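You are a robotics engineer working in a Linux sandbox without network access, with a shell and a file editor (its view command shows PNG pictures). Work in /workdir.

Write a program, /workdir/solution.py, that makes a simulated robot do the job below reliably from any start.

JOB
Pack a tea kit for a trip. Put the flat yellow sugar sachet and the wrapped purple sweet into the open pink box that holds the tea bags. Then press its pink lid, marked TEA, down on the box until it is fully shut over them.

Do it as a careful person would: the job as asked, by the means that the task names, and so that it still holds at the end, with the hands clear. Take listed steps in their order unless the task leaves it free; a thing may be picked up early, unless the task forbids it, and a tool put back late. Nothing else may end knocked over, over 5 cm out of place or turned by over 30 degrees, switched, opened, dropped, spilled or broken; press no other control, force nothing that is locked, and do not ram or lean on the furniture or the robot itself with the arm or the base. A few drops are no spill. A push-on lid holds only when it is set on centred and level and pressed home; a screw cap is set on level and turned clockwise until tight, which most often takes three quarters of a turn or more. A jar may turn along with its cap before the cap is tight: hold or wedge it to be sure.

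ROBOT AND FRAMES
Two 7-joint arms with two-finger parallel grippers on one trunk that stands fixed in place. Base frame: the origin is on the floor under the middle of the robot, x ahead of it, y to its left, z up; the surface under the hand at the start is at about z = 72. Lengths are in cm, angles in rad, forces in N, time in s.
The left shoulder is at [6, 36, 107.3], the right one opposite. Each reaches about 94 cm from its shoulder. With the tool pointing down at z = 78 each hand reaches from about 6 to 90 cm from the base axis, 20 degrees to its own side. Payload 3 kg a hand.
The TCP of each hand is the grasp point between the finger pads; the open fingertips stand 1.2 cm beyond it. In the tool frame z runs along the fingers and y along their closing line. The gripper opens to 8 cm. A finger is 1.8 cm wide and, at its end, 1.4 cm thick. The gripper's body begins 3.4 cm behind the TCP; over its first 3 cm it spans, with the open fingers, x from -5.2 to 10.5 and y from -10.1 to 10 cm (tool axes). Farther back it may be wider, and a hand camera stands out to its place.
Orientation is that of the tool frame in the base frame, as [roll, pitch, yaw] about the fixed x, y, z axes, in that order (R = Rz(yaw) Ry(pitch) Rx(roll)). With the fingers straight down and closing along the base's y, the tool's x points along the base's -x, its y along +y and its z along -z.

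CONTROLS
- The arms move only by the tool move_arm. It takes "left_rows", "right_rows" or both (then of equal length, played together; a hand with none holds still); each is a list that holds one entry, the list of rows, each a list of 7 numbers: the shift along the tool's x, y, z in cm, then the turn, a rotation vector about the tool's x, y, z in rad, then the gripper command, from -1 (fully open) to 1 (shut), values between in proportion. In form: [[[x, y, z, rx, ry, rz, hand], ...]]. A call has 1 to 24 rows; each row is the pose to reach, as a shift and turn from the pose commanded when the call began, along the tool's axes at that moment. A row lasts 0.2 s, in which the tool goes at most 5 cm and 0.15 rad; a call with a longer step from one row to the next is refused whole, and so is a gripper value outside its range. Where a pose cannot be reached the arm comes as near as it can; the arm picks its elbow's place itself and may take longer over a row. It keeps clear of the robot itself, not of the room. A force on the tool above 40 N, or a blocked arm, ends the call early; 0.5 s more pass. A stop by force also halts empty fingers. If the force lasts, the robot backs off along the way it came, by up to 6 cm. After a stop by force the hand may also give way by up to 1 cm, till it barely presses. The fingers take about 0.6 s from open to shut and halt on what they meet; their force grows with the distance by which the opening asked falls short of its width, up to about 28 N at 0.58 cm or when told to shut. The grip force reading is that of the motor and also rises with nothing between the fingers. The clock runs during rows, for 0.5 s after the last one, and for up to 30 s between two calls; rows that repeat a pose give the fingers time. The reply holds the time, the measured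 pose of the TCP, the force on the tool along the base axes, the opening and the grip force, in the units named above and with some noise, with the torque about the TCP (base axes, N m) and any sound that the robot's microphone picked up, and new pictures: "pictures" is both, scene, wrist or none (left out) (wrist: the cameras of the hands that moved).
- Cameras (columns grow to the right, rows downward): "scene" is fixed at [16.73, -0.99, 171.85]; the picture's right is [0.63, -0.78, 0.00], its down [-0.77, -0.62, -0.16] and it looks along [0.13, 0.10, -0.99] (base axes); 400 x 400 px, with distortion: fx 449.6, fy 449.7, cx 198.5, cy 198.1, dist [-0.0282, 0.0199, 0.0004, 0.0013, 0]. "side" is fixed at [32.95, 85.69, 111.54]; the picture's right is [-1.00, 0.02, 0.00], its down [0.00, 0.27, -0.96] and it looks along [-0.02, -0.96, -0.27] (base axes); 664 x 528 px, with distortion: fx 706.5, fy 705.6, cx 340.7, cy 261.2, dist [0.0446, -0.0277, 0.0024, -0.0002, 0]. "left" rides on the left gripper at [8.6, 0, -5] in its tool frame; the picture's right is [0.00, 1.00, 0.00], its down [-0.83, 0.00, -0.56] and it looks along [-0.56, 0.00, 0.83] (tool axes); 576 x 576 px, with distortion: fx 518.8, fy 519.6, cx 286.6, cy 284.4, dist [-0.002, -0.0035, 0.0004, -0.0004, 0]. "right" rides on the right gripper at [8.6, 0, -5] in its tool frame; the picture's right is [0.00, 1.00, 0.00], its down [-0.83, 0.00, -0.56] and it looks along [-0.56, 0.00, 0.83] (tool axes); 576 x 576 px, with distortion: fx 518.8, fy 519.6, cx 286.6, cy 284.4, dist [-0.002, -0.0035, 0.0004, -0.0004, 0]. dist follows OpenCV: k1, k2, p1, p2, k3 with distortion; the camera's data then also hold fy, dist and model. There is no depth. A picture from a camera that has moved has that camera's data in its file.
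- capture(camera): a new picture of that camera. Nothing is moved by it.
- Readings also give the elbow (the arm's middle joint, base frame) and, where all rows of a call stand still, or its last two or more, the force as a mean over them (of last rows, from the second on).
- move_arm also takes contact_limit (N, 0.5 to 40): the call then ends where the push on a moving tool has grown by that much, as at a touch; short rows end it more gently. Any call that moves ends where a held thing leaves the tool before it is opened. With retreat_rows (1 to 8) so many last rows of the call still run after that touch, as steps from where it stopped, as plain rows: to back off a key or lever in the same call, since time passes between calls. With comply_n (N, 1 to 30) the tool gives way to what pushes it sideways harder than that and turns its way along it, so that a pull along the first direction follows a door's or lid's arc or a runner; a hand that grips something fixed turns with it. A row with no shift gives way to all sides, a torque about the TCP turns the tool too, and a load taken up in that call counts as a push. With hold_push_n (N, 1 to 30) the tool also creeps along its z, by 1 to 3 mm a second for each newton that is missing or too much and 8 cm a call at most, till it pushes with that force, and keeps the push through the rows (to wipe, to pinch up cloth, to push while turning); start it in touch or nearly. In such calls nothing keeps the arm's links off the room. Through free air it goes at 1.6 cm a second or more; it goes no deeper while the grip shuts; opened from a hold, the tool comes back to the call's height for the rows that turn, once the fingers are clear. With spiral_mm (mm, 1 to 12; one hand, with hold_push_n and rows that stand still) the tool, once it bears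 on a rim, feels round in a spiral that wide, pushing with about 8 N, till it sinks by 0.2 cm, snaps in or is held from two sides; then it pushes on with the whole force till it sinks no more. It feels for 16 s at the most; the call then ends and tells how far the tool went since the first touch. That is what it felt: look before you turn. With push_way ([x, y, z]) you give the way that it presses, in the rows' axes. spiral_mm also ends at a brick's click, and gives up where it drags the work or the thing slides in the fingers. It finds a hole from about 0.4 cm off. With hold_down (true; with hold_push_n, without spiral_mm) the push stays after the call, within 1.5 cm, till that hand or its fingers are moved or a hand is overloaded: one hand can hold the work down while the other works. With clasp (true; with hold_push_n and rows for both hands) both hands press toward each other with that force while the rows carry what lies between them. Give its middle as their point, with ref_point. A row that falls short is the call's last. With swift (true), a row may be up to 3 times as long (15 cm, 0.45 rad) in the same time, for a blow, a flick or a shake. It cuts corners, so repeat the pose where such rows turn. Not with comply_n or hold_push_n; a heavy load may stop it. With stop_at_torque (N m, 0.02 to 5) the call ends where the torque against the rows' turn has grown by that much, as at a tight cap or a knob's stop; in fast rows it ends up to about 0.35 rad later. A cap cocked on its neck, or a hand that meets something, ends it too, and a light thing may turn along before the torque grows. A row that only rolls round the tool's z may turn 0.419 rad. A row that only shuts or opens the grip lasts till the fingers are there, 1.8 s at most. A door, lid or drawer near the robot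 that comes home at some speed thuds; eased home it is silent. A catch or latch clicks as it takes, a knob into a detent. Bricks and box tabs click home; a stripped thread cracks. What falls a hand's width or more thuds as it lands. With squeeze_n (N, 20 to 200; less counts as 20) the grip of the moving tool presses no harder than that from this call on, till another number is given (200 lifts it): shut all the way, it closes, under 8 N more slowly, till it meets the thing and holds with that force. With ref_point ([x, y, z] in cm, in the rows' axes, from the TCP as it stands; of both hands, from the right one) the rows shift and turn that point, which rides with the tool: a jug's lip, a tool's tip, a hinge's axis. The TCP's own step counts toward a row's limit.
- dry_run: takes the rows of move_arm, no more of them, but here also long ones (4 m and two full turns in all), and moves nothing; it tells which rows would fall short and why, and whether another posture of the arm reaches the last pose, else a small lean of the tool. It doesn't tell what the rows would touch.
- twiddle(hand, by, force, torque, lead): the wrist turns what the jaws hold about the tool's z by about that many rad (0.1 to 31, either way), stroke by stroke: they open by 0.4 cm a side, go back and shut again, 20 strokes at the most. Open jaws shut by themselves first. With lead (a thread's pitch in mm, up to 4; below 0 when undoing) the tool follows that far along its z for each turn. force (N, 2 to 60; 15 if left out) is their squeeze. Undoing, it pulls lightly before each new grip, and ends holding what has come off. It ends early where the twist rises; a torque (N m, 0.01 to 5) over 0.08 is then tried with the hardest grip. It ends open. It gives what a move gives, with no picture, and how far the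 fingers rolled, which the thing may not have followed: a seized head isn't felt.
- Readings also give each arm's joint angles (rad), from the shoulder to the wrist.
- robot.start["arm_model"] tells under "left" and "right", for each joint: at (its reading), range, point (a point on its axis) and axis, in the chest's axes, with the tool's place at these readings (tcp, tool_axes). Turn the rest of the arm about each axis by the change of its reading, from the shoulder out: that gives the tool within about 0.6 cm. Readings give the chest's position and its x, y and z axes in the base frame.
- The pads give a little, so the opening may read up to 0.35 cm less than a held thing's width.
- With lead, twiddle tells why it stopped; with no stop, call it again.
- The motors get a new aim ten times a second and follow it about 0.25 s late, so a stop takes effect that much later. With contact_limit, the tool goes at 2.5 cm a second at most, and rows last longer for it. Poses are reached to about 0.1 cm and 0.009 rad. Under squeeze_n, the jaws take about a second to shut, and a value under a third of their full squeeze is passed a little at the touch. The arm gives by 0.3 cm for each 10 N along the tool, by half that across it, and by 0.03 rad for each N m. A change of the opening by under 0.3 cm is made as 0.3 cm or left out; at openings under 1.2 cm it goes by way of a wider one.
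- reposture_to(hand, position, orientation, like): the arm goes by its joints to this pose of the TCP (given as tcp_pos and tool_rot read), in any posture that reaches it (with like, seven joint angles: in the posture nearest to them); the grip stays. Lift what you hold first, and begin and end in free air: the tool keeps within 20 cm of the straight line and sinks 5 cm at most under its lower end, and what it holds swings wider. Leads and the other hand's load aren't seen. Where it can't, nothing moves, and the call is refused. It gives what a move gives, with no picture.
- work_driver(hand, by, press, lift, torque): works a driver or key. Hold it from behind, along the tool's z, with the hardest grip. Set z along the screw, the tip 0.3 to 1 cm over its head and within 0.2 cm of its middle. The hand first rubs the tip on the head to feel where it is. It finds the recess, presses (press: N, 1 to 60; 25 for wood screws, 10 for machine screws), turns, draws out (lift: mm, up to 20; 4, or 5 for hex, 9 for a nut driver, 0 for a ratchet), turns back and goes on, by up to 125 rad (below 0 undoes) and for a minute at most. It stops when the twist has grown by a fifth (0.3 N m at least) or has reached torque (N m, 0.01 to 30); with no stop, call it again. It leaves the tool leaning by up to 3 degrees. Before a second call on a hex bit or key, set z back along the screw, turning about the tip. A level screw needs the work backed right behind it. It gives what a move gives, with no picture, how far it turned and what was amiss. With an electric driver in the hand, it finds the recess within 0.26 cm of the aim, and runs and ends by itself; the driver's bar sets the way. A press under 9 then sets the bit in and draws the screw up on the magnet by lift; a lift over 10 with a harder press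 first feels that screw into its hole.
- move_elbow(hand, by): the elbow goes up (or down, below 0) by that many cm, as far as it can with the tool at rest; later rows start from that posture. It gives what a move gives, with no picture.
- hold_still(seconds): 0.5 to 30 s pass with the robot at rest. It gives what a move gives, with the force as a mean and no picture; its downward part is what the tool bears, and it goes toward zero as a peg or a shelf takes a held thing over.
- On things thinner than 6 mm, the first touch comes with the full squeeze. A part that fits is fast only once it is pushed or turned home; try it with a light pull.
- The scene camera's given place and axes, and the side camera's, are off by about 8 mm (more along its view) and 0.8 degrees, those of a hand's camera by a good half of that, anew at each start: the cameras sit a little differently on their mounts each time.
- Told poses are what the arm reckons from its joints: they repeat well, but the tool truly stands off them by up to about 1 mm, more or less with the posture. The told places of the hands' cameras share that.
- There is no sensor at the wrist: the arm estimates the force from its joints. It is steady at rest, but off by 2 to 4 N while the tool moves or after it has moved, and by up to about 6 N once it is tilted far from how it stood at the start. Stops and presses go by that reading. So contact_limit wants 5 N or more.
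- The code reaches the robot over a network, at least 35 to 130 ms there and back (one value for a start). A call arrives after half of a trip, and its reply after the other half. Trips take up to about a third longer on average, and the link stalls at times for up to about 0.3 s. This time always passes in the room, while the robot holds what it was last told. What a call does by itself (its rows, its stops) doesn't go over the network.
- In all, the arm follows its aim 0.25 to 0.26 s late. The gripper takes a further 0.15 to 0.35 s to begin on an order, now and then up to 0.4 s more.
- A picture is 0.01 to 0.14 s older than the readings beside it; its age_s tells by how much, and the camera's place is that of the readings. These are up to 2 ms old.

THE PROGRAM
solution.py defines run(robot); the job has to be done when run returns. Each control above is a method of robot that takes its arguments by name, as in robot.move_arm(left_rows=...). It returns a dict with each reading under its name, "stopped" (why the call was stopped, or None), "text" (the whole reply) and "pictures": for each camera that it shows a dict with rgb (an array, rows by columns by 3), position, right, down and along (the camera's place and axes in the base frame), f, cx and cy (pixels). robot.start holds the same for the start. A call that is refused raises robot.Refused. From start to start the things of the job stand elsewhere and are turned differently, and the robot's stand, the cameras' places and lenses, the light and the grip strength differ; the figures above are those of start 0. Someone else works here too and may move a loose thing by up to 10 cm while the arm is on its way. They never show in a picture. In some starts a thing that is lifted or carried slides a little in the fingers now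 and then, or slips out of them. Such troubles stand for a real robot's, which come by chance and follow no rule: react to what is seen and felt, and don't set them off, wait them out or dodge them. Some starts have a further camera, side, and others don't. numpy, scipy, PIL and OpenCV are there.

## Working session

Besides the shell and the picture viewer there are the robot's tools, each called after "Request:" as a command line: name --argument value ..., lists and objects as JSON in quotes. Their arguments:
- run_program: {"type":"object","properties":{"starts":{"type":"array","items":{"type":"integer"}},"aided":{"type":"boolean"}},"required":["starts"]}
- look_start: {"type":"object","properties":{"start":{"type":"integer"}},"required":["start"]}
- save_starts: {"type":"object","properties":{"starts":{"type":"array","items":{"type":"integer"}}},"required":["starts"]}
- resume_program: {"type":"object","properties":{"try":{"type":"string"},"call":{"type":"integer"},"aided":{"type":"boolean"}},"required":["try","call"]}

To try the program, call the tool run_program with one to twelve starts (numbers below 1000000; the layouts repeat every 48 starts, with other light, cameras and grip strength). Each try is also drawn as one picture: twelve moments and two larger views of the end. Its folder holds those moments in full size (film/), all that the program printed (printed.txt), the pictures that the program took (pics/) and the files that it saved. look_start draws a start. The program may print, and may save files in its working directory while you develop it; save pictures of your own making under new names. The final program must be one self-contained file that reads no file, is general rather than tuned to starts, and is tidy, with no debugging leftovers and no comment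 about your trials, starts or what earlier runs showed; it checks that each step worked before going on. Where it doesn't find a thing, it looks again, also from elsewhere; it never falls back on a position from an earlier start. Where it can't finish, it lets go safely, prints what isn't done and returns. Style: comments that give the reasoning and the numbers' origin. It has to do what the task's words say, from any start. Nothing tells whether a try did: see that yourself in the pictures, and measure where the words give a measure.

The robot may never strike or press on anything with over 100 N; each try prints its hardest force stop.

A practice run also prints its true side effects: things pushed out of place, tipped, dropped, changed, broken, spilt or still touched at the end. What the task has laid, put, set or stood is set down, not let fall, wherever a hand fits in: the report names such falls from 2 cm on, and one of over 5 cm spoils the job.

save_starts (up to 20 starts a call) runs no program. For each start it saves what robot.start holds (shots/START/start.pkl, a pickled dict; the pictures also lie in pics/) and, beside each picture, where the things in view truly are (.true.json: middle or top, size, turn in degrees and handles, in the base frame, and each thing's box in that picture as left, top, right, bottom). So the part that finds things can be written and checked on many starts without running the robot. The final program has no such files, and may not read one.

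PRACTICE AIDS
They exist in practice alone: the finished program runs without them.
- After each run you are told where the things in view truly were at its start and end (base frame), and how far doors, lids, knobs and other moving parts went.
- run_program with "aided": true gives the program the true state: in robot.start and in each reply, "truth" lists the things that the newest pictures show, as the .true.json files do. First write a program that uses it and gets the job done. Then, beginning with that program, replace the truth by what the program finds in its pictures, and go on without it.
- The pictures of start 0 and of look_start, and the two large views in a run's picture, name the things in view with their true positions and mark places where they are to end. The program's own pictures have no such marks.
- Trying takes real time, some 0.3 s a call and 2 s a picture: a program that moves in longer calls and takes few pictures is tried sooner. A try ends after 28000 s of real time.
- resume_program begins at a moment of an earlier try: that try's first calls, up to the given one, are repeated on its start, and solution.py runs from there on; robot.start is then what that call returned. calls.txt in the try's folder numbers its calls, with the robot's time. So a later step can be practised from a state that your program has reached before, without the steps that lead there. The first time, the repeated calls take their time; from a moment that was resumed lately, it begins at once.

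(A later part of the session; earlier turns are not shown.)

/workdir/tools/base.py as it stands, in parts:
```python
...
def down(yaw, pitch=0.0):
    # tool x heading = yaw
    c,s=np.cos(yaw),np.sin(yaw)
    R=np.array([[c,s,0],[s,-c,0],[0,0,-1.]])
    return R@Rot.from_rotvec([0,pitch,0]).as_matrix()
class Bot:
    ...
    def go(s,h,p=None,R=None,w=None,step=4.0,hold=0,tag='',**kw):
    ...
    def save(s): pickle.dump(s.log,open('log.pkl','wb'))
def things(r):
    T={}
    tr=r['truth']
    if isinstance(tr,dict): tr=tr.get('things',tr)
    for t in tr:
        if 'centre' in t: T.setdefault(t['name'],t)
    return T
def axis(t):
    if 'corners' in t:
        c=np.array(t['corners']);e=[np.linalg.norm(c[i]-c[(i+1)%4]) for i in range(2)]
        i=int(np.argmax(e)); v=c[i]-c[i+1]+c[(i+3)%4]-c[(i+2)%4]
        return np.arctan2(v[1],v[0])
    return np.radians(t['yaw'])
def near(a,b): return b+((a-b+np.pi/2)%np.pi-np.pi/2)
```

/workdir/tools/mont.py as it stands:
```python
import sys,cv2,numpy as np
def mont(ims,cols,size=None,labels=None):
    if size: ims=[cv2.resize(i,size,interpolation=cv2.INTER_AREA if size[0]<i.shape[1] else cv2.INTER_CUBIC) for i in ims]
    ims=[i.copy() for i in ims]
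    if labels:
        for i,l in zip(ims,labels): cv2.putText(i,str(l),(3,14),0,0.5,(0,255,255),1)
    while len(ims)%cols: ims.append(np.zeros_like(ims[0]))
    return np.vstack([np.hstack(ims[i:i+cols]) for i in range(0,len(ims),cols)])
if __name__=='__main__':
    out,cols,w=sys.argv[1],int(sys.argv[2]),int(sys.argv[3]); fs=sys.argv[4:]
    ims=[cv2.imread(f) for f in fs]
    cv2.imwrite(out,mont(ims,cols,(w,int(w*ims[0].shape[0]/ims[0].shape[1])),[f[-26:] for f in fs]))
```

View /workdir/tmp/m.png

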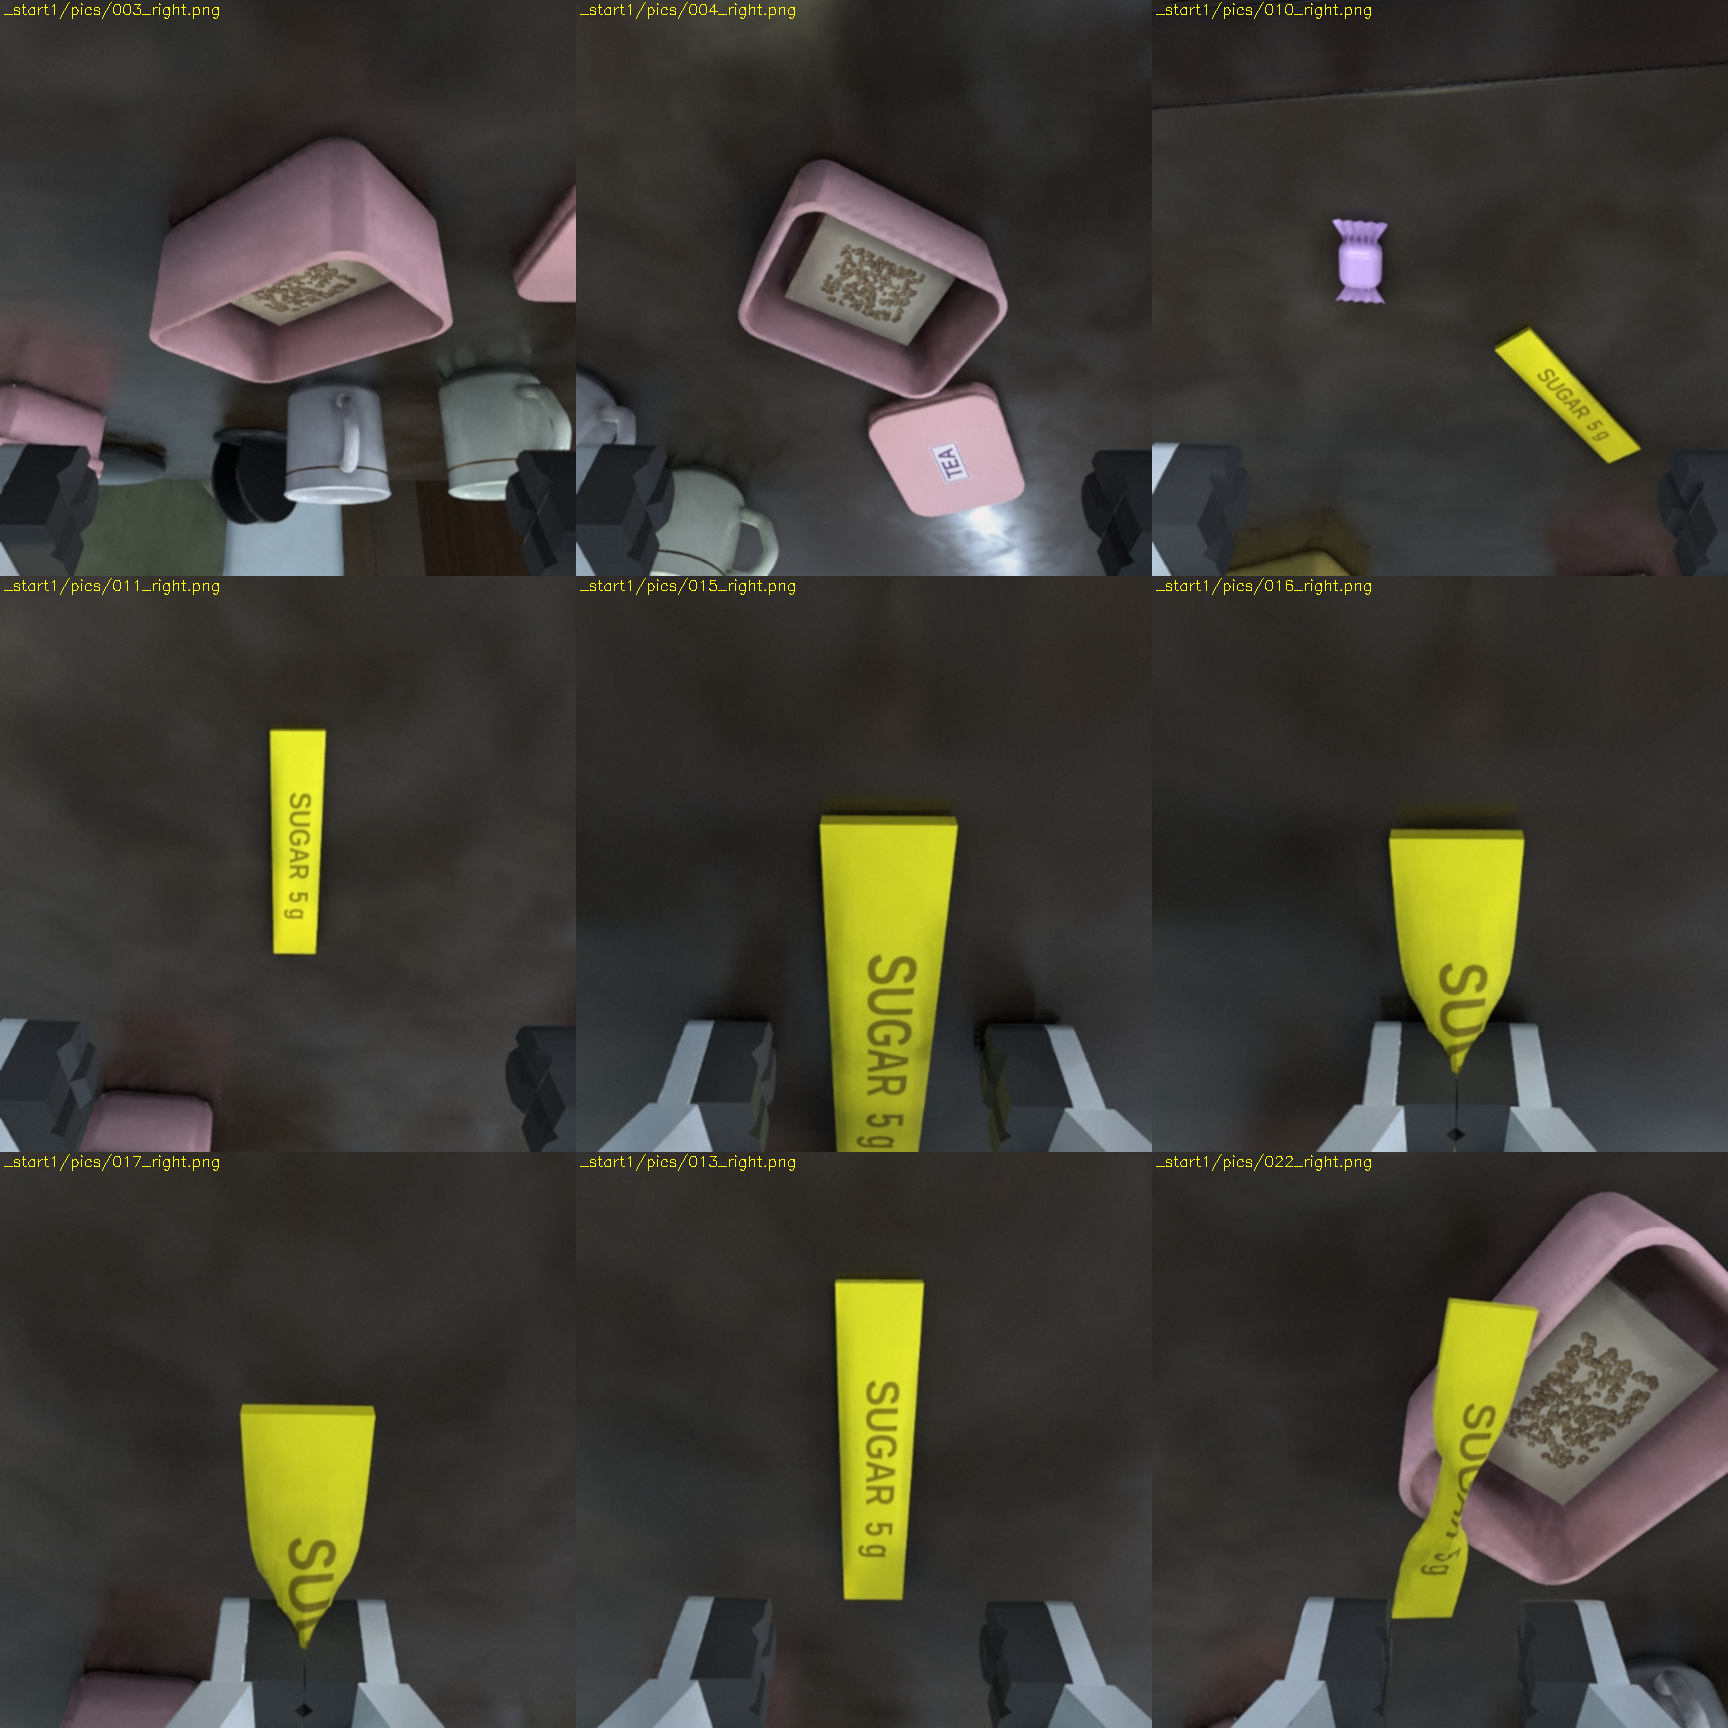

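```bash
cd /workdir; cat > tools/e2.py <<'E'
def run(robot):
    b=Bot(robot)
    T=things(robot.start)
    box=T['pink tea box']; sa=T['yellow sugar sachet']; sw=T['wrapped sweet']; lid=T['pink tea box lid']
    def view(h,c,yaw,dist,pitch=0.,off=0.0,pics='wrist'):
        R=down(yaw,pitch); al=R@np.array([-0.56,0,0.83]); cam=np.array(c)-al*dist
        return b.go(h,cam-R@np.array([8.6,0,-5]),R,pictures=pics,tag='view',hold=1)
    def show(r,*names):
        for t in r['truth']:
            if t['name'] in names and 'centre' in t: print('   ',t)
    try:
        h='right'
        c=np.array(box['centre']); 
        b.go('left',[45,38,100],down(np.pi))
        view(h,c,np.pi,19,0.55)
        view(h,c,np.pi+1.2,19,0.3)
        view(h,c,np.pi-0.9,19,0.3)
        c=np.array(sa['centre']); y=near(axis(sa),np.pi)
        b.go(h,[c[0],c[1],86],down(y),w=3.5,tag='pre')
        b.go(h,[c[0],c[1],73.33],down(y),step=2,tag='grasp h')
        b.go(h,w=1.7,hold=3,tag='close',pictures='wrist')
        b.go(h,w=1.35,hold=3,tag='close',pictures='wrist')
        r=b.go(h,[c[0],c[1],82],down(y),tag='lift',pictures='wrist'); show(r,sa['name'])
        c=np.array(box['centre']); y2=near(axis(box)+np.radians(30),np.pi)
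        b.go(h,[c[0],c[1],82],down(y2),tag='over',pictures='wrist')
        r=b.go(h,[c[0],c[1],78.3],down(y2),tag='over',pictures='wrist'); show(r,sa['name'],box['name'])
        r=b.go(h,[c[0],c[1],77.2],down(y2),tag='in',step=0.5,contact_limit=6,pictures='wrist'); show(r,sa['name'],box['name'])
        r=b.go(h,[c[0],c[1],76.2],down(y2),tag='in',step=0.5,contact_limit=6,pictures='wrist'); show(r,sa['name'],box['name'])
        r=b.go(h,w=2.1,hold=3,tag='open',pictures='wrist'); show(r,sa['name'],box['name'])
        r=b.go(h,[c[0],c[1],84],down(y2),tag='up',pictures='wrist'); show(r,sa['name'],box['name'])
        r=view(h,c,y2,17,0.55); show(r,sa['name'],box['name'],'tea bag')
    finally: b.save()
E
cat tools/base.py tools/e2.py > solution.py
```

```text
(no output)
```

Request:
run_program --starts '[11]' --aided true

```text
start 11: the program ran to its end; ended at 34 s after 16 calls; force stops 0; side effects: none; picture: runs/004_start11/film.png
truly, at the start (base frame, cm): yellow sugar sachet middle [45.0, -10.0, 72.3]; pink tea box top [50.3, 2.3, 72.3], turned -22.0 degrees; wrapped sweet middle [40.8, 17.7, 72.5], turned -24.0 degrees; pink tea box middle [50.3, 2.3, 74.3], turned -22.0 degrees; pink sugar box lid middle [66.5, -5.0, 76.5], turned 28.0 degrees; gold-banded cup middle [59.2, 27.9, 75.5], turned 165.0 degrees; water bottle middle [75.0, -31.0, 82.6], turned -90.0 degrees; pink sugar box middle [66.5, -5.0, 74.3], turned 28.0 degrees; pink tea box lid middle [44.0, 29.0, 72.5], turned -90.0 degrees; gold-banded cup middle [61.6, 17.6, 75.5], turned 175.0 degrees; kettle base contact middle [86.5, -8.0, 74.6], slid to -0.0 (shut 0.0, open 0.4); sponge middle [62.0, -28.0, 73.6]; black kettle base middle [86.5, -8.0, 73.2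], turned -90.0 degrees; tea bag middle [50.3, 2.3, 74.4]; tea bag middle [50.3, 2.3, 73.6]; tea bag middle [50.3, 2.3, 72.8]
truly, at the end (base frame, cm): yellow sugar sachet middle [50.3, 2.3, 75.1]; pink tea box top [50.3, 2.3, 72.3], turned -22.0 degrees; wrapped sweet middle [40.8, 17.7, 72.5], turned -24.0 degrees; pink tea box middle [50.3, 2.3, 74.3], turned -22.0 degrees; tea bag middle [50.3, 2.3, 74.3]; pink sugar box lid middle [66.5, -5.0, 76.5], turned 28.0 degrees; pink sugar box middle [66.5, -5.0, 74.3], turned 28.0 degrees; gold-banded cup middle [61.6, 17.6, 75.5], turned 175.0 degrees; black napkin holder middle [77.5, 11.5, 75.7], turned -140.0 degrees; gold-banded cup middle [59.2, 27.9, 75.5], turned 165.0 degrees; pink tea box lid middle [44.0, 29.0, 72.5], turned -90.0 degrees; sponge middle [62.0, -28.0, 73.6]; kettle base contact middle [86.5, -8.0, 74.6], slid to -0.0 (shut 0.0, open 0.4); black kettle base middle [86.5, -8.0, 73.2], turned -90.0 degrees; small paper scrap middle [75.4, 42.7, 72.1], its own corners [[74.9, 43.8, 72.1], [74.9, 41.6, 72.1], [75.9, 41.6, 72.1], [75.9, 43.8, 72.0]], 100% lying open
truly, parts that move: kettle base contact slides from 0 (shut) to 4 (open) mm: -0 at the start, -0 to -0 on the way, -0 at the end
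 'pink tea box', 'centre': [50.3, 2.3, 74.3], 'size': [9.2, 6.6, 4.6], 'yaw': -22.0, 'tilt': 0, 'foot_top_z': [72.0, 76.6]}
in right t 29.3 pos [50.27  2.26 76.23] err [-0.03 -0.04  0.03] rot [-0.002  0.003 -0.   ] F [0.5, 0.0, 0.7] w 1.27 1.5 j [0.614, 0.641, 0.089, 2.046, -0.119, 0.464, 0.654]  
    {'name': 'yellow sugar sachet', 'centre': [50.2, 2.2, 75.3], 'corners': [[54.6, 1.9, 75.2], [54.4, 3.7, 75.2], [45.9, 2.5, 75.4], [46.1, 0.8, 75.4]], 'top_z': 75.8}
    {'name': 'pink tea box', 'centre': [50.3, 2.3, 74.3], 'size': [9.2, 6.6, 4.6], 'yaw': -22.0, 'tilt': 0, 'foot_top_z': [72.0, 76.6]}
open right t 30.9 pos [50.27  2.26 76.23] err [0. 0. 0.] rot [0. 0. 0.] F [0.4, -0.1, 0.7] w 2.07 0.0 j [0.614, 0.641, 0.089, 2.046, -0.119, 0.463, 0.654]  
    {'name': 'yellow sugar sachet', 'centre': [50.3, 2.3, 75.1], 'corners': [[54.6, 2.0, 75.0], [54.4, 3.8, 75.0], [45.9, 2.5, 75.1], [46.1, 0.8, 75.1]], 'top_z': 75.6}
    {'name': 'pink tea box', 'centre': [50.3, 2.3, 74.3], 'size': [9.2, 6.6, 4.6], 'yaw': -22.0, 'tilt': 0, 'foot_top_z': [72.0, 76.6]}
up right t 31.9 pos [50.27  2.34 83.9 ] err [-0.03  0.04 -0.1 ] rot [-0.002  0.002 -0.   ] F [0.0, -0.3, -0.2] w 2.07 0.0 j [0.597, 0.468, 0.115, 2.084, -0.093, 0.597, 0.637]  
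    {'name': 'yellow sugar sachet', 'centre': [50.3, 2.3, 75.1], 'corners': [[54.6, 2.0, 75.0], [54.4, 3.8, 75.0], [45.9, 2.5, 75.1], [46.1, 0.8, 75.1]], 'top_z': 75.6}
    {'name': 'pink tea box', 'centre': [50.3, 2.3, 74.3], 'size': [9.2, 6.6, 4.6], 'yaw': -22.0, 'tilt': 0, 'foot_top_z': [72.0, 76.6]}
view right t 33.6 pos [54.3   2.81 82.56] err [ 0.06 -0.04  0.01] rot [0.003 0.002 0.   ] F [0.5, -0.2, 0.1] w 2.07 0.0 j [0.45, 0.841, 0.201, 1.431, 0.101, 1.375, 0.438]  
    {'name': 'yellow sugar sachet', 'centre': [50.3, 2.3, 75.1], 'corners': [[54.6, 2.0, 75.0], [54.4, 3.8, 75.0], [45.9, 2.5, 75.1], [46.1, 0.8, 75.1]], 'top_z': 75.6}
    {'name': 'pink tea box', 'centre': [50.3, 2.3, 74.3], 'size': [9.2, 6.6, 4.6], 'yaw': -22.0, 'tilt': 0, 'foot_top_z': [72.0, 76.6]}
    {'name': 'tea bag', 'centre': [50.3, 2.3, 74.3], 'corners': [[53.3, 3.5, 74.3], [48.2, 4.9, 74.4], [47.3, 1.1, 74.3], [52.4, -0.3, 74.3]], 'top_z': 74.7}
    {'name': 'tea bag', 'centre': [50.3, 2.3, 73.6], 'corners': [[53.4, 3.4, 73.5], [48.8, 5.2, 73.6], [47.3, 1.2, 73.6], [51.8, -0.6, 73.5]], 'top_z': 73.9}
    {'name': 'tea bag', 'centre': [50.3, 2.3, 72.8], 'corners': [[53.4, 3.3, 72.8], [48.9, 5.3, 72.8], [47.2, 1.3, 72.8], [51.7, -0.7, 72.8]], 'top_z': 73.1}
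```

```bash
cd /workdir; R=runs/004_start11; cut -c1-230 $R/printed.txt | head -18; ls $R/pics/*right.png; python3 tools/mont.py tmp/m.png 3 576 $(ls $R/pics/*right.png | sed -n '2p;3p;7,13p;14p')
```

```text
 left t 1.2 pos [ 44.96  38.02 100.06] err [-0.04  0.02  0.06] rot [-0.004 -0.002  0.002] F [-0.7, 1.1, -1.1] w 7.99 0.0 j [-0.028, -0.386, -0.024, 2.672, -0.009, 0.855, -0.044]  
view right t 3.6 pos [54.18  2.38 84.5 ] err [-0.01  0.08 -0.05] rot [-0.003 -0.002 -0.002] F [0.8, -0.8, 0.9] w 7.99 0.1 j [0.421, 0.773, 0.209, 1.506, 0.157, 1.337, 0.536]  
view right t 6.3 pos [50.72  3.41 85.26] err [-0.03 -0.04  0.07] rot [-0.    -0.001  0.004] F [0.9, -0.4, -0.4] w 7.99 0.1 j [0.487, 0.597, 0.3, 1.794, -0.337, 1.075, -0.237]  
view right t 10.3 pos [51.16  1.3  85.18] err [ 0.09 -0.03 -0.01] rot [ 0.003  0.004 -0.002] F [0.9, -0.2, 0.5] w 7.99 0.1 j [0.494, 0.456, 0.147, 2.065, 0.391, 0.679, 1.216]  
pre right t 13.3 pos [ 44.92 -10.02  85.99] err [-0.08 -0.02 -0.01] rot [ 0.    -0.003  0.002] F [0.2, -0.7, 0.2] w 3.53 0.1 j [0.367, 0.164, 0.213, 2.512, -0.079, 0.466, 0.033]  
grasp h right t 15.3 pos [45.03 -9.98 73.36] err [0.03 0.02 0.03] rot [-0.    -0.    -0.002] F [0.7, -0.4, -0.1] w 3.53 0.1 j [0.463, 0.536, 0.084, 2.424, -0.234, 0.187, 0.154]  
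close right t 21.5 pos [45.02 -9.98 73.35] err [-0.01  0.   -0.01] rot [0. 0. 0.] F [0.8, -0.4, -0.2] w 1.74 0.1 j [0.463, 0.536, 0.084, 2.424, -0.234, 0.187, 0.154]  
close right t 23.3 pos [45.02 -9.98 73.35] err [0. 0. 0.] rot [0. 0. 0.] F [0.7, -0.4, -0.3] w 1.27 2.1 j [0.463, 0.536, 0.084, 2.424, -0.234, 0.187, 0.154]  
lift right t 24.7 pos [44.99 -9.98 81.96] err [-0.01  0.02 -0.04] rot [-0.    -0.    -0.002] F [-0.2, -1.1, -0.7] w 1.27 1.2 j [0.377, 0.281, 0.188, 2.496, -0.145, 0.374, 0.084]  
    {'name': 'yellow sugar sachet', 'centre': [45.0, -10.0, 81.0], 'corners': [[49.0, -8.2, 80.9], [48.0, -6.8, 80.9], [41.0, -11.8, 80.9], [42.0, -13.2, 80.9]], 'top_z': 81.5}
over right t 26.1 pos [50.25  2.34 82.  ] err [-0.05  0.04  0.  ] rot [-0.005  0.006 -0.004] F [0.2, -0.1, -0.1] w 1.27 1.5 j [0.602, 0.51, 0.11, 2.073, -0.098, 0.571, 0.644]  
over right t 27.0 pos [50.34  2.32 78.35] err [0.04 0.02 0.05] rot [ 0.008 -0.004  0.009] F [0.9, 0.2, 0.2] w 1.27 1.1 j [0.606, 0.59, 0.099, 2.065, -0.113, 0.483, 0.641]  
    {'name': 'yellow sugar sachet', 'centre': [50.3, 2.3, 77.4], 'corners': [[54.7, 2.1, 77.4], [54.5, 3.8, 77.4], [45.9, 2.6, 77.3], [46.2, 0.9, 77.3]], 'top_z': 77.9}
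    {'name': 'pink tea box', 'centre': [50.3, 2.3, 74.3], 'size': [9.2, 6.6, 4.6], 'yaw': -22.0, 'tilt': 0, 'foot_top_z': [72.0, 76.6]}
in right t 28.2 pos [50.34  2.28 77.15] err [ 0.04 -0.02 -0.05] rot [-0.001 -0.005 -0.   ] F [0.5, 0.1, 0.3] w 1.27 1.0 j [0.618, 0.618, 0.087, 2.056, -0.122, 0.469, 0.658]  
    {'name': 'yellow sugar sachet', 'centre': [50.3, 2.3, 76.2], 'corners': [[54.7, 2.0, 76.3], [54.4, 3.7, 76.3], [45.9, 2.6, 76.1], [46.1, 0.8, 76.1]], 'top_z': 76.7}
    {'name': 'pink tea box', 'centre': [50.3, 2.3, 74.3], 'size': [9.2, 6.6, 4.6], 'yaw': -22.0, 'tilt': 0, 'foot_top_z': [72.0, 76.6]}
in right t 29.3 pos [50.27  2.26 76.23] err [-0.03 -0.04  0.03] rot [-0.002  0.003 -0.   ] F [0.5, 0.0, 0.7] w 1.27 1.5 j [0.614, 0.641, 0.089, 2.046, -0.119, 0.464, 0.654]  
runs/004_start11/pics/000_right.png
runs/004_start11/pics/002_right.png
runs/004_start11/pics/003_right.png
runs/004_start11/pics/005_right.png
runs/004_start11/pics/009_right.png
runs/004_start11/pics/011_right.png
runs/004_start11/pics/012_right.png
runs/004_start11/pics/013_right.png
runs/004_start11/pics/014_right.png
runs/004_start11/pics/016_right.png
runs/004_start11/pics/017_right.png
runs/004_start11/pics/018_right.png
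runs/004_start11/pics/019_right.png
runs/004_start11/pics/020_right.png
```

View /workdir/tmp/m.png

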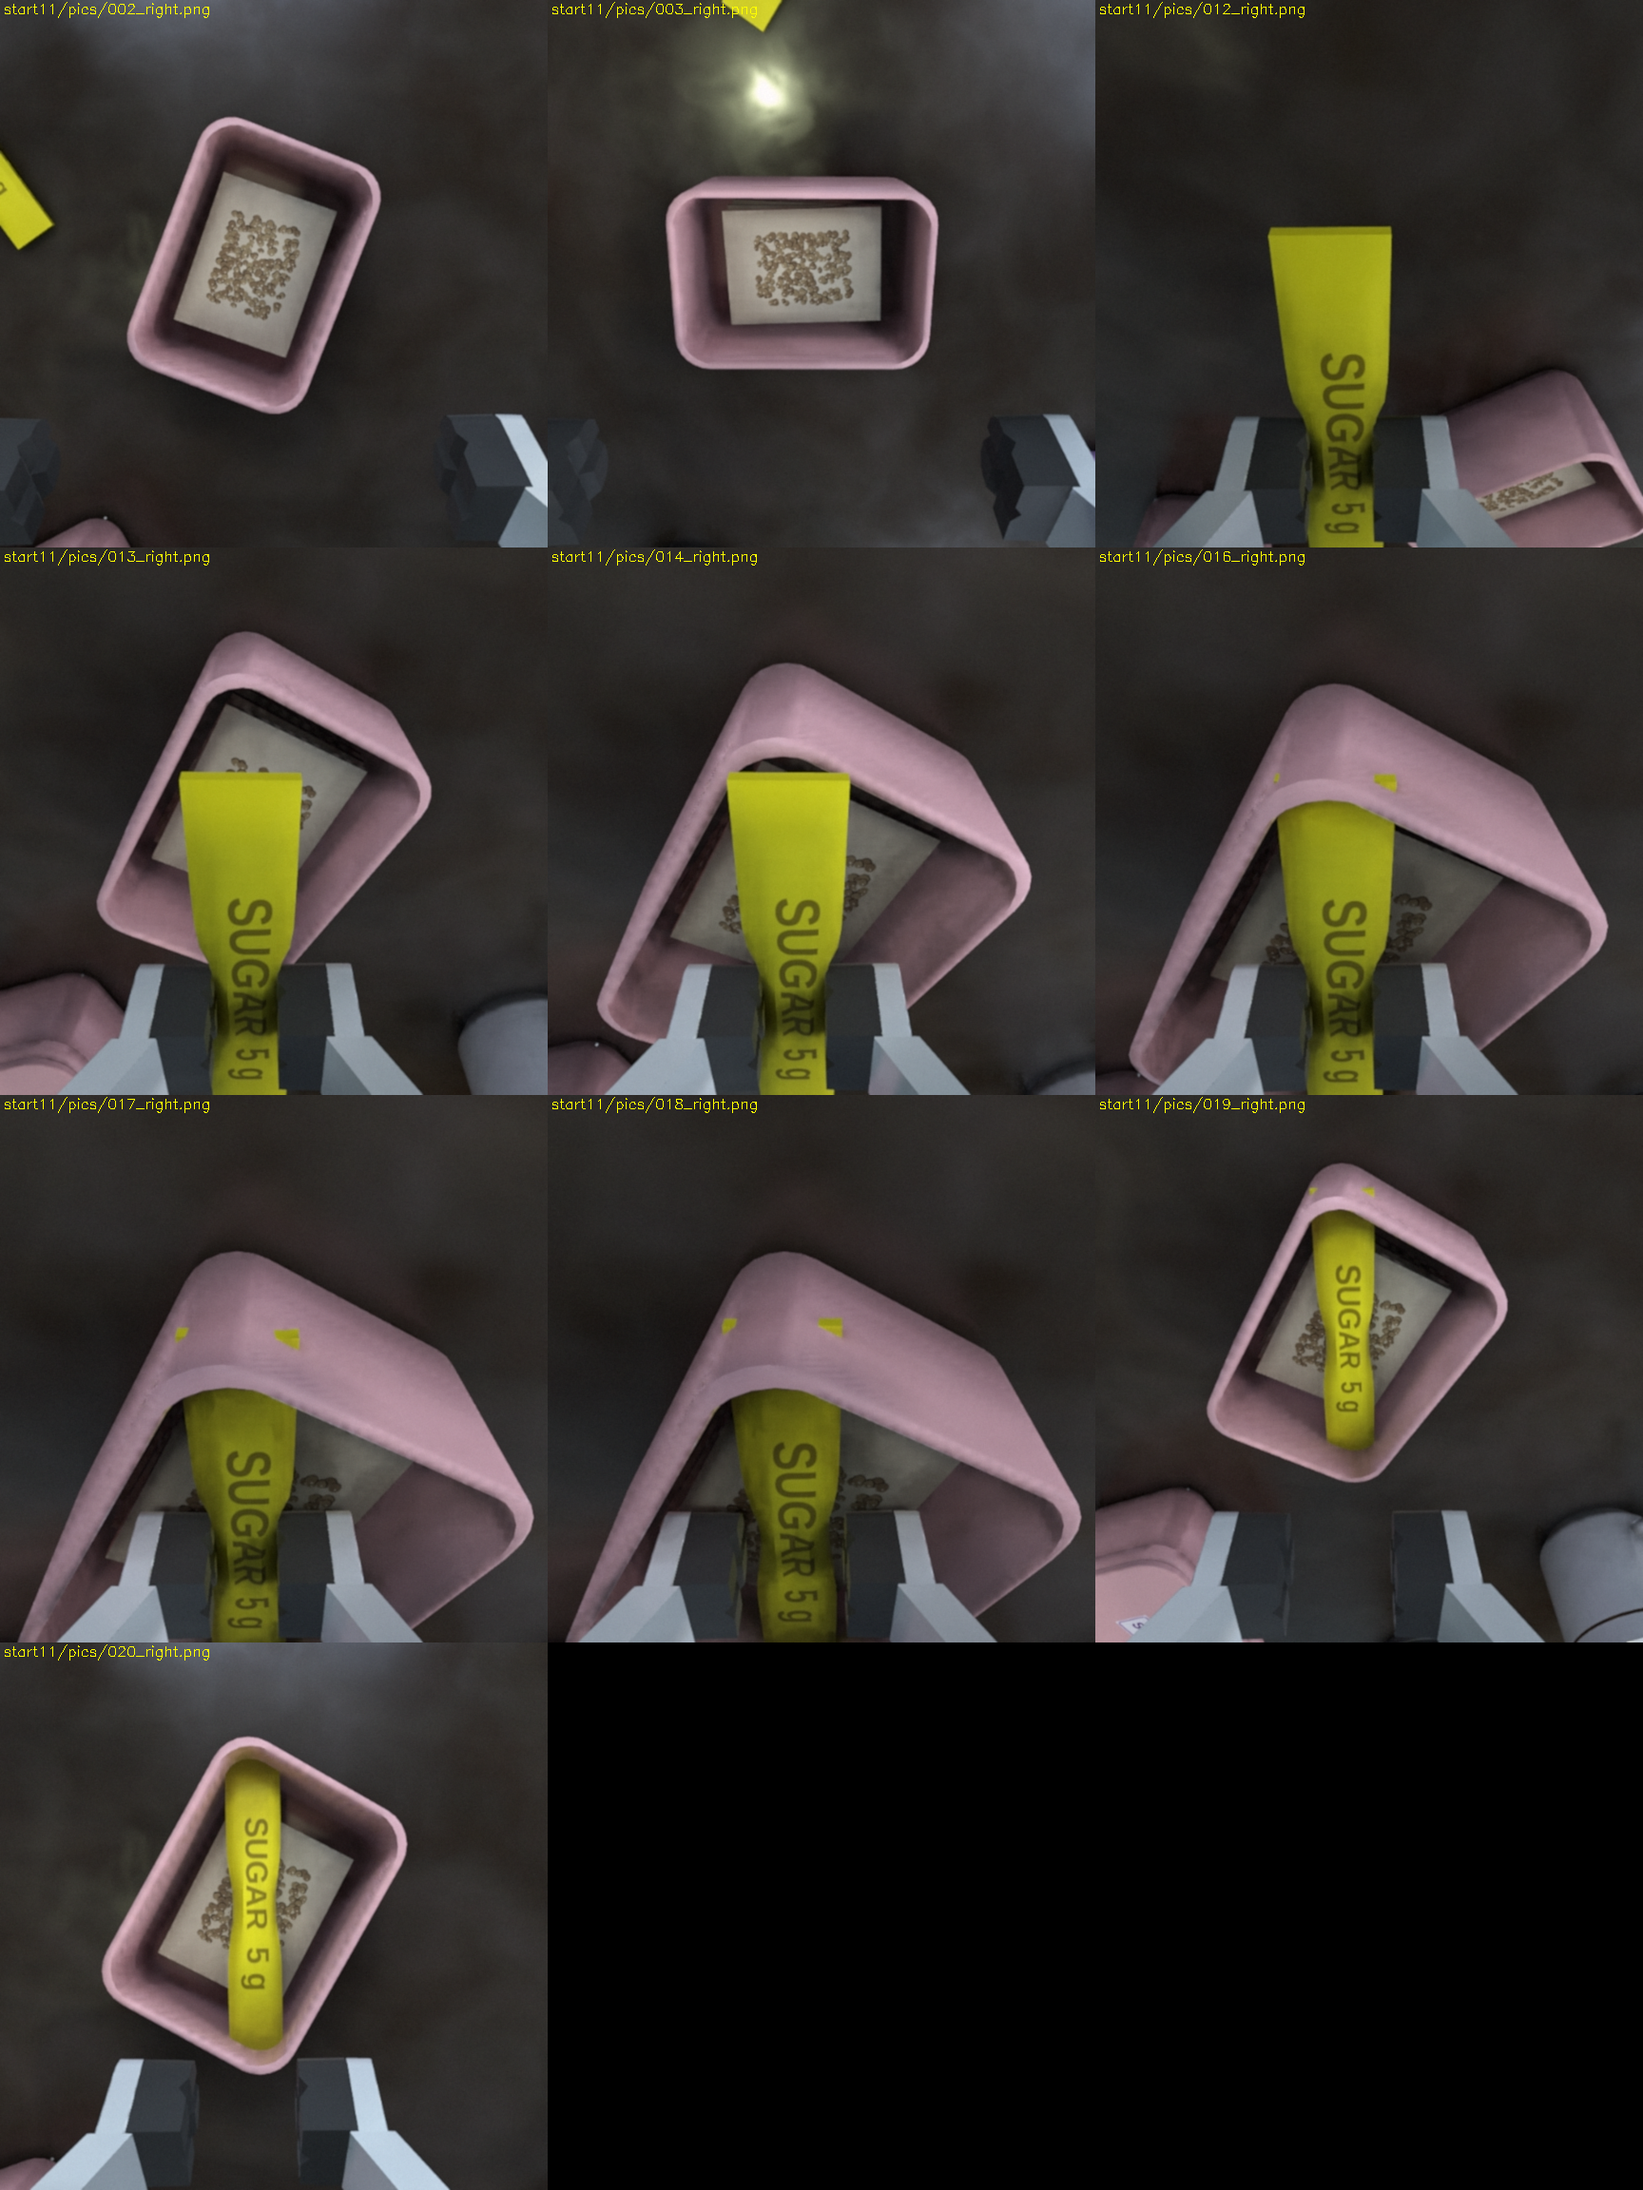

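```bash
cd /workdir; cat > tools/e3.py <<'E'
def run(robot):
    b=Bot(robot); b.g['right']=1-2.1/4
    def view(h,c,yaw,dist,pitch=0.,off=0.0,pics='wrist'):
        R=down(yaw,pitch); al=R@np.array([-0.56,0,0.83]); cam=np.array(c)-al*dist
        return b.go(h,cam-R@np.array([8.6,0,-5]),R,pictures=pics,tag='view',hold=1)
    def show(r,*names):
        for t in r['truth']:
            if t['name'] in names and 'centre' in t: print('   ',t)
    B,L,S,W='pink tea box','pink tea box lid','yellow sugar sachet','wrapped sweet'
    try:
        b.go('right',[48,-20,100],down(np.pi))
        h='left'
        c=np.array([50.3,2.3,74.3]); by=np.radians(-22)
        s=np.array([40.8,17.7]); y=near(np.radians(-24),np.pi)
        b.go(h,[*s,86],down(y),w=4,tag='pre')
        b.go(h,[*s,78],down(y),tag='pre',pictures='wrist')
        b.go(h,[*s,73.35],down(y),step=2,tag='grasp h',pictures='wrist')
        r=b.go(h,w=0,squeeze_n=20,hold=2,tag='close',pictures='wrist'); wid=r['left_grip_width']
        r=b.go(h,[*s,82],down(y),tag='lift',pictures='wrist'); show(r,W)
        u=np.array([np.cos(by),np.sin(by)]); v=np.array([-u[1],u[0]])
        t=c[:2]-1.35*u+1.0*v; y2=near(by+np.pi/2,np.pi+0.5)
        b.go(h,[*t,82],down(y2),tag='over')
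        r=b.go(h,[*t,76.8],down(y2),tag='in',step=0.5,contact_limit=6,pictures='wrist'); show(r,W,B)
        r=b.go(h,w=wid+0.6,hold=3,tag='open',pictures='wrist'); show(r,W,B)
        r=b.go(h,[*t,84],down(y2),tag='up',pictures='wrist'); show(r,W,B,S)
        r=view(h,c,y2,18,0.5); show(r,W,B,S)
        l=np.array([44.,29.]); y=np.radians(270)
        b.go(h,[*l,86],down(y),w=8,tag='pre',pictures='wrist')
        b.go(h,[*l,80],down(y),tag='pre',pictures='wrist')
        b.go(h,[*l,75],down(y),tag='pre',pictures='wrist')
        b.go(h,[*l,73.45],down(y),step=0.5,contact_limit=6,tag='grasp h',pictures='wrist')
        r=b.go(h,w=0,squeeze_n=20,hold=2,tag='close',pictures='wrist'); show(r,L)
        r=b.go(h,[*l,84],down(y),tag='lift',pictures='wrist'); show(r,L)
        y2=near(by,np.pi)
        r=b.go(h,[*c[:2],84],down(y2),tag='over',pictures='wrist'); show(r,L,B)
        r=b.go(h,[*c[:2],78.6],down(y2),tag='over',pictures='wrist'); show(r,L,B)
    finally: b.save()
E
cat tools/base.py tools/e3.py > solution.py
```

```text
(no output)
```

Request:
resume_program --try "004_start11" --call 16 --aided true

```text
start 11: the program ran to its end; ended at 69 s after 19 calls; force stops 0; side effects: tea box/cap is still touched; picture: runs/005_start11/film.png
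truly, at the start (base frame, cm): yellow sugar sachet middle [45.0, -10.0, 72.3]; pink tea box top [50.3, 2.3, 72.3], turned -22.0 degrees; wrapped sweet middle [40.8, 17.7, 72.5], turned -24.0 degrees; pink tea box middle [50.3, 2.3, 74.3], turned -22.0 degrees; pink sugar box lid middle [66.5, -5.0, 76.5], turned 28.0 degrees; gold-banded cup middle [59.2, 27.9, 75.5], turned 165.0 degrees; water bottle middle [75.0, -31.0, 82.6], turned -90.0 degrees; pink sugar box middle [66.5, -5.0, 74.3], turned 28.0 degrees; pink tea box lid middle [44.0, 29.0, 72.5], turned -90.0 degrees; gold-banded cup middle [61.6, 17.6, 75.5], turned 175.0 degrees; kettle base contact middle [86.5, -8.0, 74.6], slid to -0.0 (shut 0.0, open 0.4); sponge middle [62.0, -28.0, 73.6]; black kettle base middle [86.5, -8.0, 73.2], turned -90.0 degrees; tea bag middle [50.3, 2.3, 74.4]; tea bag middle [50.3, 2.3, 73.6]; tea bag middle [50.3, 2.3, 72.8]
truly, at the end (base frame, cm): yellow sugar sachet middle [50.2, 2.3, 75.1]; pink tea box top [50.3, 2.3, 72.3], turned -22.0 degrees; wrapped sweet middle [49.4, 4.1, 75.3], turned 67.0 degrees; pink tea box middle [50.3, 2.3, 74.3], turned -22.0 degrees; pink tea box lid middle [50.4, 2.1, 77.6], turned 158.0 degrees; tea bag middle [50.3, 2.3, 74.3]; pink sugar box lid middle [66.5, -5.0, 76.5], turned 28.0 degrees; pink sugar box middle [66.5, -5.0, 74.3], turned 28.0 degrees; gold-banded cup middle [61.6, 17.6, 75.5], turned 175.0 degrees; gold-banded cup middle [59.2, 27.9, 75.5], turned 165.0 degrees; black napkin holder middle [77.5, 11.5, 75.7], turned -140.0 degrees; sponge middle [62.0, -28.0, 73.6]; water bottle middle [75.0, -31.0, 82.6], turned -90.0 degrees; kettle base contact middle [86.5, -8.0, 74.6], slid to -0.0 (shut 0.0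, open 0.4); black kettle base middle [86.5, -8.0, 73.2], turned -90.0 degrees; teaspoon middle [64.0, -41.0, 72.7], turned -1.0 degrees
truly, parts that move: kettle base contact slides from 0 (shut) to 4 (open) mm: -0 at the start, -0 to -0 on the way, -0 at the end
    {'name': 'wrapped sweet', 'centre': [49.4, 4.1, 75.3], 'size': [3.6, 2.0, 1.1], 'yaw': 67.0, 'tilt': 28, 'foot_top_z': [73.9, 76.8]}
    {'name': 'pink tea box', 'centre': [50.3, 2.3, 74.3], 'size': [9.2, 6.6, 4.6], 'yaw': -22.0, 'tilt': 0, 'foot_top_z': [72.0, 76.6]}
pre left t 57.3 pos [43.95 28.91 86.08] err [-0.05 -0.09  0.08] rot [ 0.    -0.004  0.004] F [-0.4, -0.5, -0.1] w 7.99 0.1 j [0.202, -0.026, -0.017, 2.775, 0.0, 0.389, 1.761]  
pre left t 58.3 pos [43.91 29.04 80.03] err [-0.09  0.04  0.03] rot [0.002 0.002 0.002] F [0.3, 1.4, 1.2] w 7.99 0.0 j [0.199, 0.192, -0.014, 2.751, 0.01, 0.202, 1.747]  
pre left t 59.4 pos [44.01 28.98 74.93] err [ 0.01 -0.02 -0.07] rot [0.002 0.002 0.002] F [-0.8, 0.5, 0.2] w 7.99 0.1 j [0.195, 0.384, -0.007, 2.7, 0.026, 0.059, 1.735]  
grasp h left t 60.6 pos [44.03 28.98 73.51] err [ 0.03 -0.02  0.06] rot [ 0.002  0.002 -0.006] F [-0.3, 0.5, 0.5] w 7.99 0.1 j [0.192, 0.436, -0.003, 2.683, 0.026, 0.023, 1.726]  
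close left t 62.9 pos [44.03 28.98 73.51] err [0. 0. 0.] rot [0. 0. 0.] F [-0.2, 0.6, 0.5] w 7.35 20.3 j [0.192, 0.436, -0.003, 2.684, 0.026, 0.023, 1.728]  
    {'name': 'pink tea box lid', 'centre': [44.1, 29.0, 72.6], 'size': [10.0, 7.4, 1.1], 'yaw': -90.0, 'tilt': 0, 'foot_top_z': [72.0, 73.1]}
lift left t 64.2 pos [43.98 29.14 83.94] err [-0.02  0.14 -0.06] rot [-0.002  0.002  0.004] F [0.6, -0.7, -2.7] w 7.35 20.6 j [0.22, 0.049, -0.038, 2.77, 0.016, 0.325, 1.74]  
    {'name': 'pink tea box lid', 'centre': [44.0, 29.2, 83.0], 'size': [10.0, 7.4, 1.1], 'yaw': -90.0, 'tilt': 0, 'foot_top_z': [82.4, 83.5]}
over left t 67.6 pos [50.22  2.28 84.09] err [-0.08 -0.02  0.09] rot [-0.002 -0.001  0.003] F [-1.0, 1.3, 0.5] w 7.35 21.1 j [0.291, 0.422, 0.347, 2.192, -0.262, 0.564, 0.452]  
    {'name': 'pink tea box', 'centre': [50.3, 2.3, 74.3], 'size': [9.2, 6.6, 4.6], 'yaw': -22.0, 'tilt': 0, 'foot_top_z': [72.0, 76.6]}
    {'name': 'pink tea box lid', 'centre': [50.3, 2.2, 83.2], 'size': [10.0, 7.4, 1.1], 'yaw': 158.0, 'tilt': 0, 'foot_top_z': [82.6, 83.7]}
over left t 68.7 pos [50.32  2.26 78.6 ] err [ 0.02 -0.04  0.  ] rot [-0.002 -0.001 -0.006] F [-0.6, 1.1, 0.1] w 7.35 21.1 j [0.337, 0.552, 0.286, 2.164, -0.332, 0.464, 0.492]  
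    {'name': 'pink tea box', 'centre': [50.3, 2.3, 74.3], 'size': [9.2, 6.6, 4.6], 'yaw': -22.0, 'tilt': 0, 'foot_top_z': [72.0, 76.6]}
    {'name': 'pink tea box lid', 'centre': [50.4, 2.1, 77.7], 'size': [10.0, 7.4, 1.1], 'yaw': 158.0, 'tilt': 0, 'foot_top_z': [77.1, 78.2]}
```

```bash
cd /workdir; R=runs/005_start11; cut -c1-170 $R/printed.txt | head -24; ls $R/pics/*left.png | tr '\n' ' '; cat $R/calls.txt | tail -3; python3 tools/mont.py tmp/m.png 4 420 $(ls $R/pics/*left.png | tail -16)
```

```text
 right t 36.6 pos [ 47.94 -19.91 100.07] err [-0.06  0.09  0.07] rot [-0.002  0.001  0.001] F [1.2, -0.7, 0.7] w 2.07 0.2 j [0.283, -0.199, 0.084, 2.489, 0.019, 0.852, 0.
pre left t 38.8 pos [40.74 17.68 85.93] err [-0.06 -0.02 -0.07] rot [-0.001 -0.002 -0.002] F [-0.8, 0.8, 0.1] w 4.0 0.1 j [0.244, -0.003, 0.243, 2.752, 0.003, 0.391, 0.06
pre left t 39.8 pos [40.83 17.75 78.02] err [0.03 0.05 0.02] rot [ 0.001 -0.002  0.   ] F [-1.7, 0.0, 0.6] w 4.0 0.1 j [0.302, 0.283, 0.127, 2.709, -0.236, 0.155, 0.239] 
grasp h left t 41.1 pos [40.89 17.7  73.33] err [ 0.09  0.   -0.02] rot [ 0.001 -0.     0.001] F [0.3, -0.5, -0.4] w 4.0 0.1 j [0.394, 0.454, 0.024, 2.653, -0.288, 0.038,
close left t 43.7 pos [40.86 17.71 73.34] err [-0.03  0.01  0.01] rot [ 0.001 -0.     0.   ] F [0.2, -0.1, -1.0] w 1.54 19.8 j [0.396, 0.452, 0.023, 2.653, -0.288, 0.038,
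lift left t 45.0 pos [40.83 17.73 81.91] err [ 0.03  0.03 -0.09] rot [0.001 0.002 0.001] F [0.8, 1.4, -0.3] w 1.54 20.1 j [0.218, 0.14, 0.237, 2.738, -0.124, 0.271, 0.155
    {'name': 'wrapped sweet', 'centre': [40.7, 17.7, 81.1], 'size': [3.6, 2.0, 1.1], 'yaw': -24.0, 'tilt': 0, 'foot_top_z': [80.6, 81.7]}
over left t 48.0 pos [49.38  3.7  82.12] err [-0.04 -0.03  0.12] rot [ 0.     0.001 -0.009] F [0.3, 1.8, 0.7] w 1.54 20.2 j [0.667, 0.41, -0.026, 2.25, 0.023, 0.483, 1.80
in left t 50.8 pos [49.39  3.69 76.77] err [-0.03 -0.04 -0.03] rot [-0.    -0.     0.007] F [-0.6, -0.6, 0.0] w 1.54 20.1 j [0.668, 0.545, -0.024, 2.218, 0.035, 0.38, 1.8
    {'name': 'wrapped sweet', 'centre': [49.4, 3.5, 76.0], 'size': [3.6, 2.0, 1.1], 'yaw': 68.0, 'tilt': 0, 'foot_top_z': [75.4, 76.6]}
    {'name': 'pink tea box', 'centre': [50.3, 2.3, 74.3], 'size': [9.2, 6.6, 4.6], 'yaw': -22.0, 'tilt': 0, 'foot_top_z': [72.0, 76.6]}
open left t 52.6 pos [49.38  3.71 76.76] err [-0.01  0.02 -0.01] rot [0. 0. 0.] F [-0.5, -0.6, 0.0] w 2.14 0.0 j [0.668, 0.545, -0.024, 2.218, 0.035, 0.38, 1.81]  
    {'name': 'wrapped sweet', 'centre': [49.4, 4.1, 75.3], 'size': [3.6, 2.0, 1.1], 'yaw': 67.0, 'tilt': 28, 'foot_top_z': [73.9, 76.8]}
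    {'name': 'pink tea box', 'centre': [50.3, 2.3, 74.3], 'size': [9.2, 6.6, 4.6], 'yaw': -22.0, 'tilt': 0, 'foot_top_z': [72.0, 76.6]}
up left t 53.6 pos [49.45  3.76 84.03] err [0.03 0.03 0.03] rot [-0.003 -0.003 -0.001] F [0.8, -1.3, -0.4] w 2.14 0.1 j [0.675, 0.363, -0.035, 2.258, 0.026, 0.515, 1.805]
    {'name': 'yellow sugar sachet', 'centre': [50.2, 2.3, 75.1], 'corners': [[54.6, 2.1, 75.0], [54.4, 3.8, 75.0], [45.9, 2.5, 75.0], [46.1, 0.8, 75.0]], 'top_z': 75.6}
    {'name': 'wrapped sweet', 'centre': [49.4, 4.1, 75.3], 'size': [3.6, 2.0, 1.1], 'yaw': 67.0, 'tilt': 28, 'foot_top_z': [73.9, 76.8]}
    {'name': 'pink tea box', 'centre': [50.3, 2.3, 74.3], 'size': [9.2, 6.6, 4.6], 'yaw': -22.0, 'tilt': 0, 'foot_top_z': [72.0, 76.6]}
view left t 55.3 pos [51.6   5.52 83.69] err [ 0.    0.01 -0.04] rot [-0.     0.002 -0.001] F [-0.4, -0.1, 1.1] w 2.14 0.2 j [0.194, 0.424, 0.314, 2.215, 0.707, 0.593, 1.
    {'name': 'yellow sugar sachet', 'centre': [50.2, 2.3, 75.1], 'corners': [[54.6, 2.1, 75.0], [54.4, 3.8, 75.0], [45.9, 2.5, 75.0], [46.1, 0.8, 75.0]], 'top_z': 75.6}
    {'name': 'wrapped sweet', 'centre': [49.4, 4.1, 75.3], 'size': [3.6, 2.0, 1.1], 'yaw': 67.0, 'tilt': 28, 'foot_top_z': [73.9, 76.8]}
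    {'name': 'pink tea box', 'centre': [50.3, 2.3, 74.3], 'size': [9.2, 6.6, 4.6], 'yaw': -22.0, 'tilt': 0, 'foot_top_z': [72.0, 76.6]}
pre left t 57.3 pos [43.95 28.91 86.08] err [-0.05 -0.09  0.08] rot [ 0.    -0.004  0.004] F [-0.4, -0.5, -0.1] w 7.99 0.1 j [0.202, -0.026, -0.017, 2.775, 0.0, 0.389, 1.
pre left t 58.3 pos [43.91 29.04 80.03] err [-0.09  0.04  0.03] rot [0.002 0.002 0.002] F [0.3, 1.4, 1.2] w 7.99 0.0 j [0.199, 0.192, -0.014, 2.751, 0.01, 0.202, 1.747]  
runs/005_start11/pics/026_left.png runs/005_start11/pics/027_left.png runs/005_start11/pics/028_left.png runs/005_start11/pics/029_left.png runs/005_start11/pics/032_left.png runs/005_start11/pics/034_left.png runs/005_start11/pics/035_left.png runs/005_start11/pics/036_left.png runs/005_start11/pics/037_left.png runs/005_start11/pics/039_left.png runs/005_start11/pics/040_left.png runs/005_start11/pics/041_left.png runs/005_start11/pics/042_left.png runs/005_start11/pics/044_left.png runs/005_start11/pics/045_left.png runs/005_start11/pics/046_left.png 33 64.2 s move_arm
34 67.6 s move_arm
35 68.7 s move_arm
```

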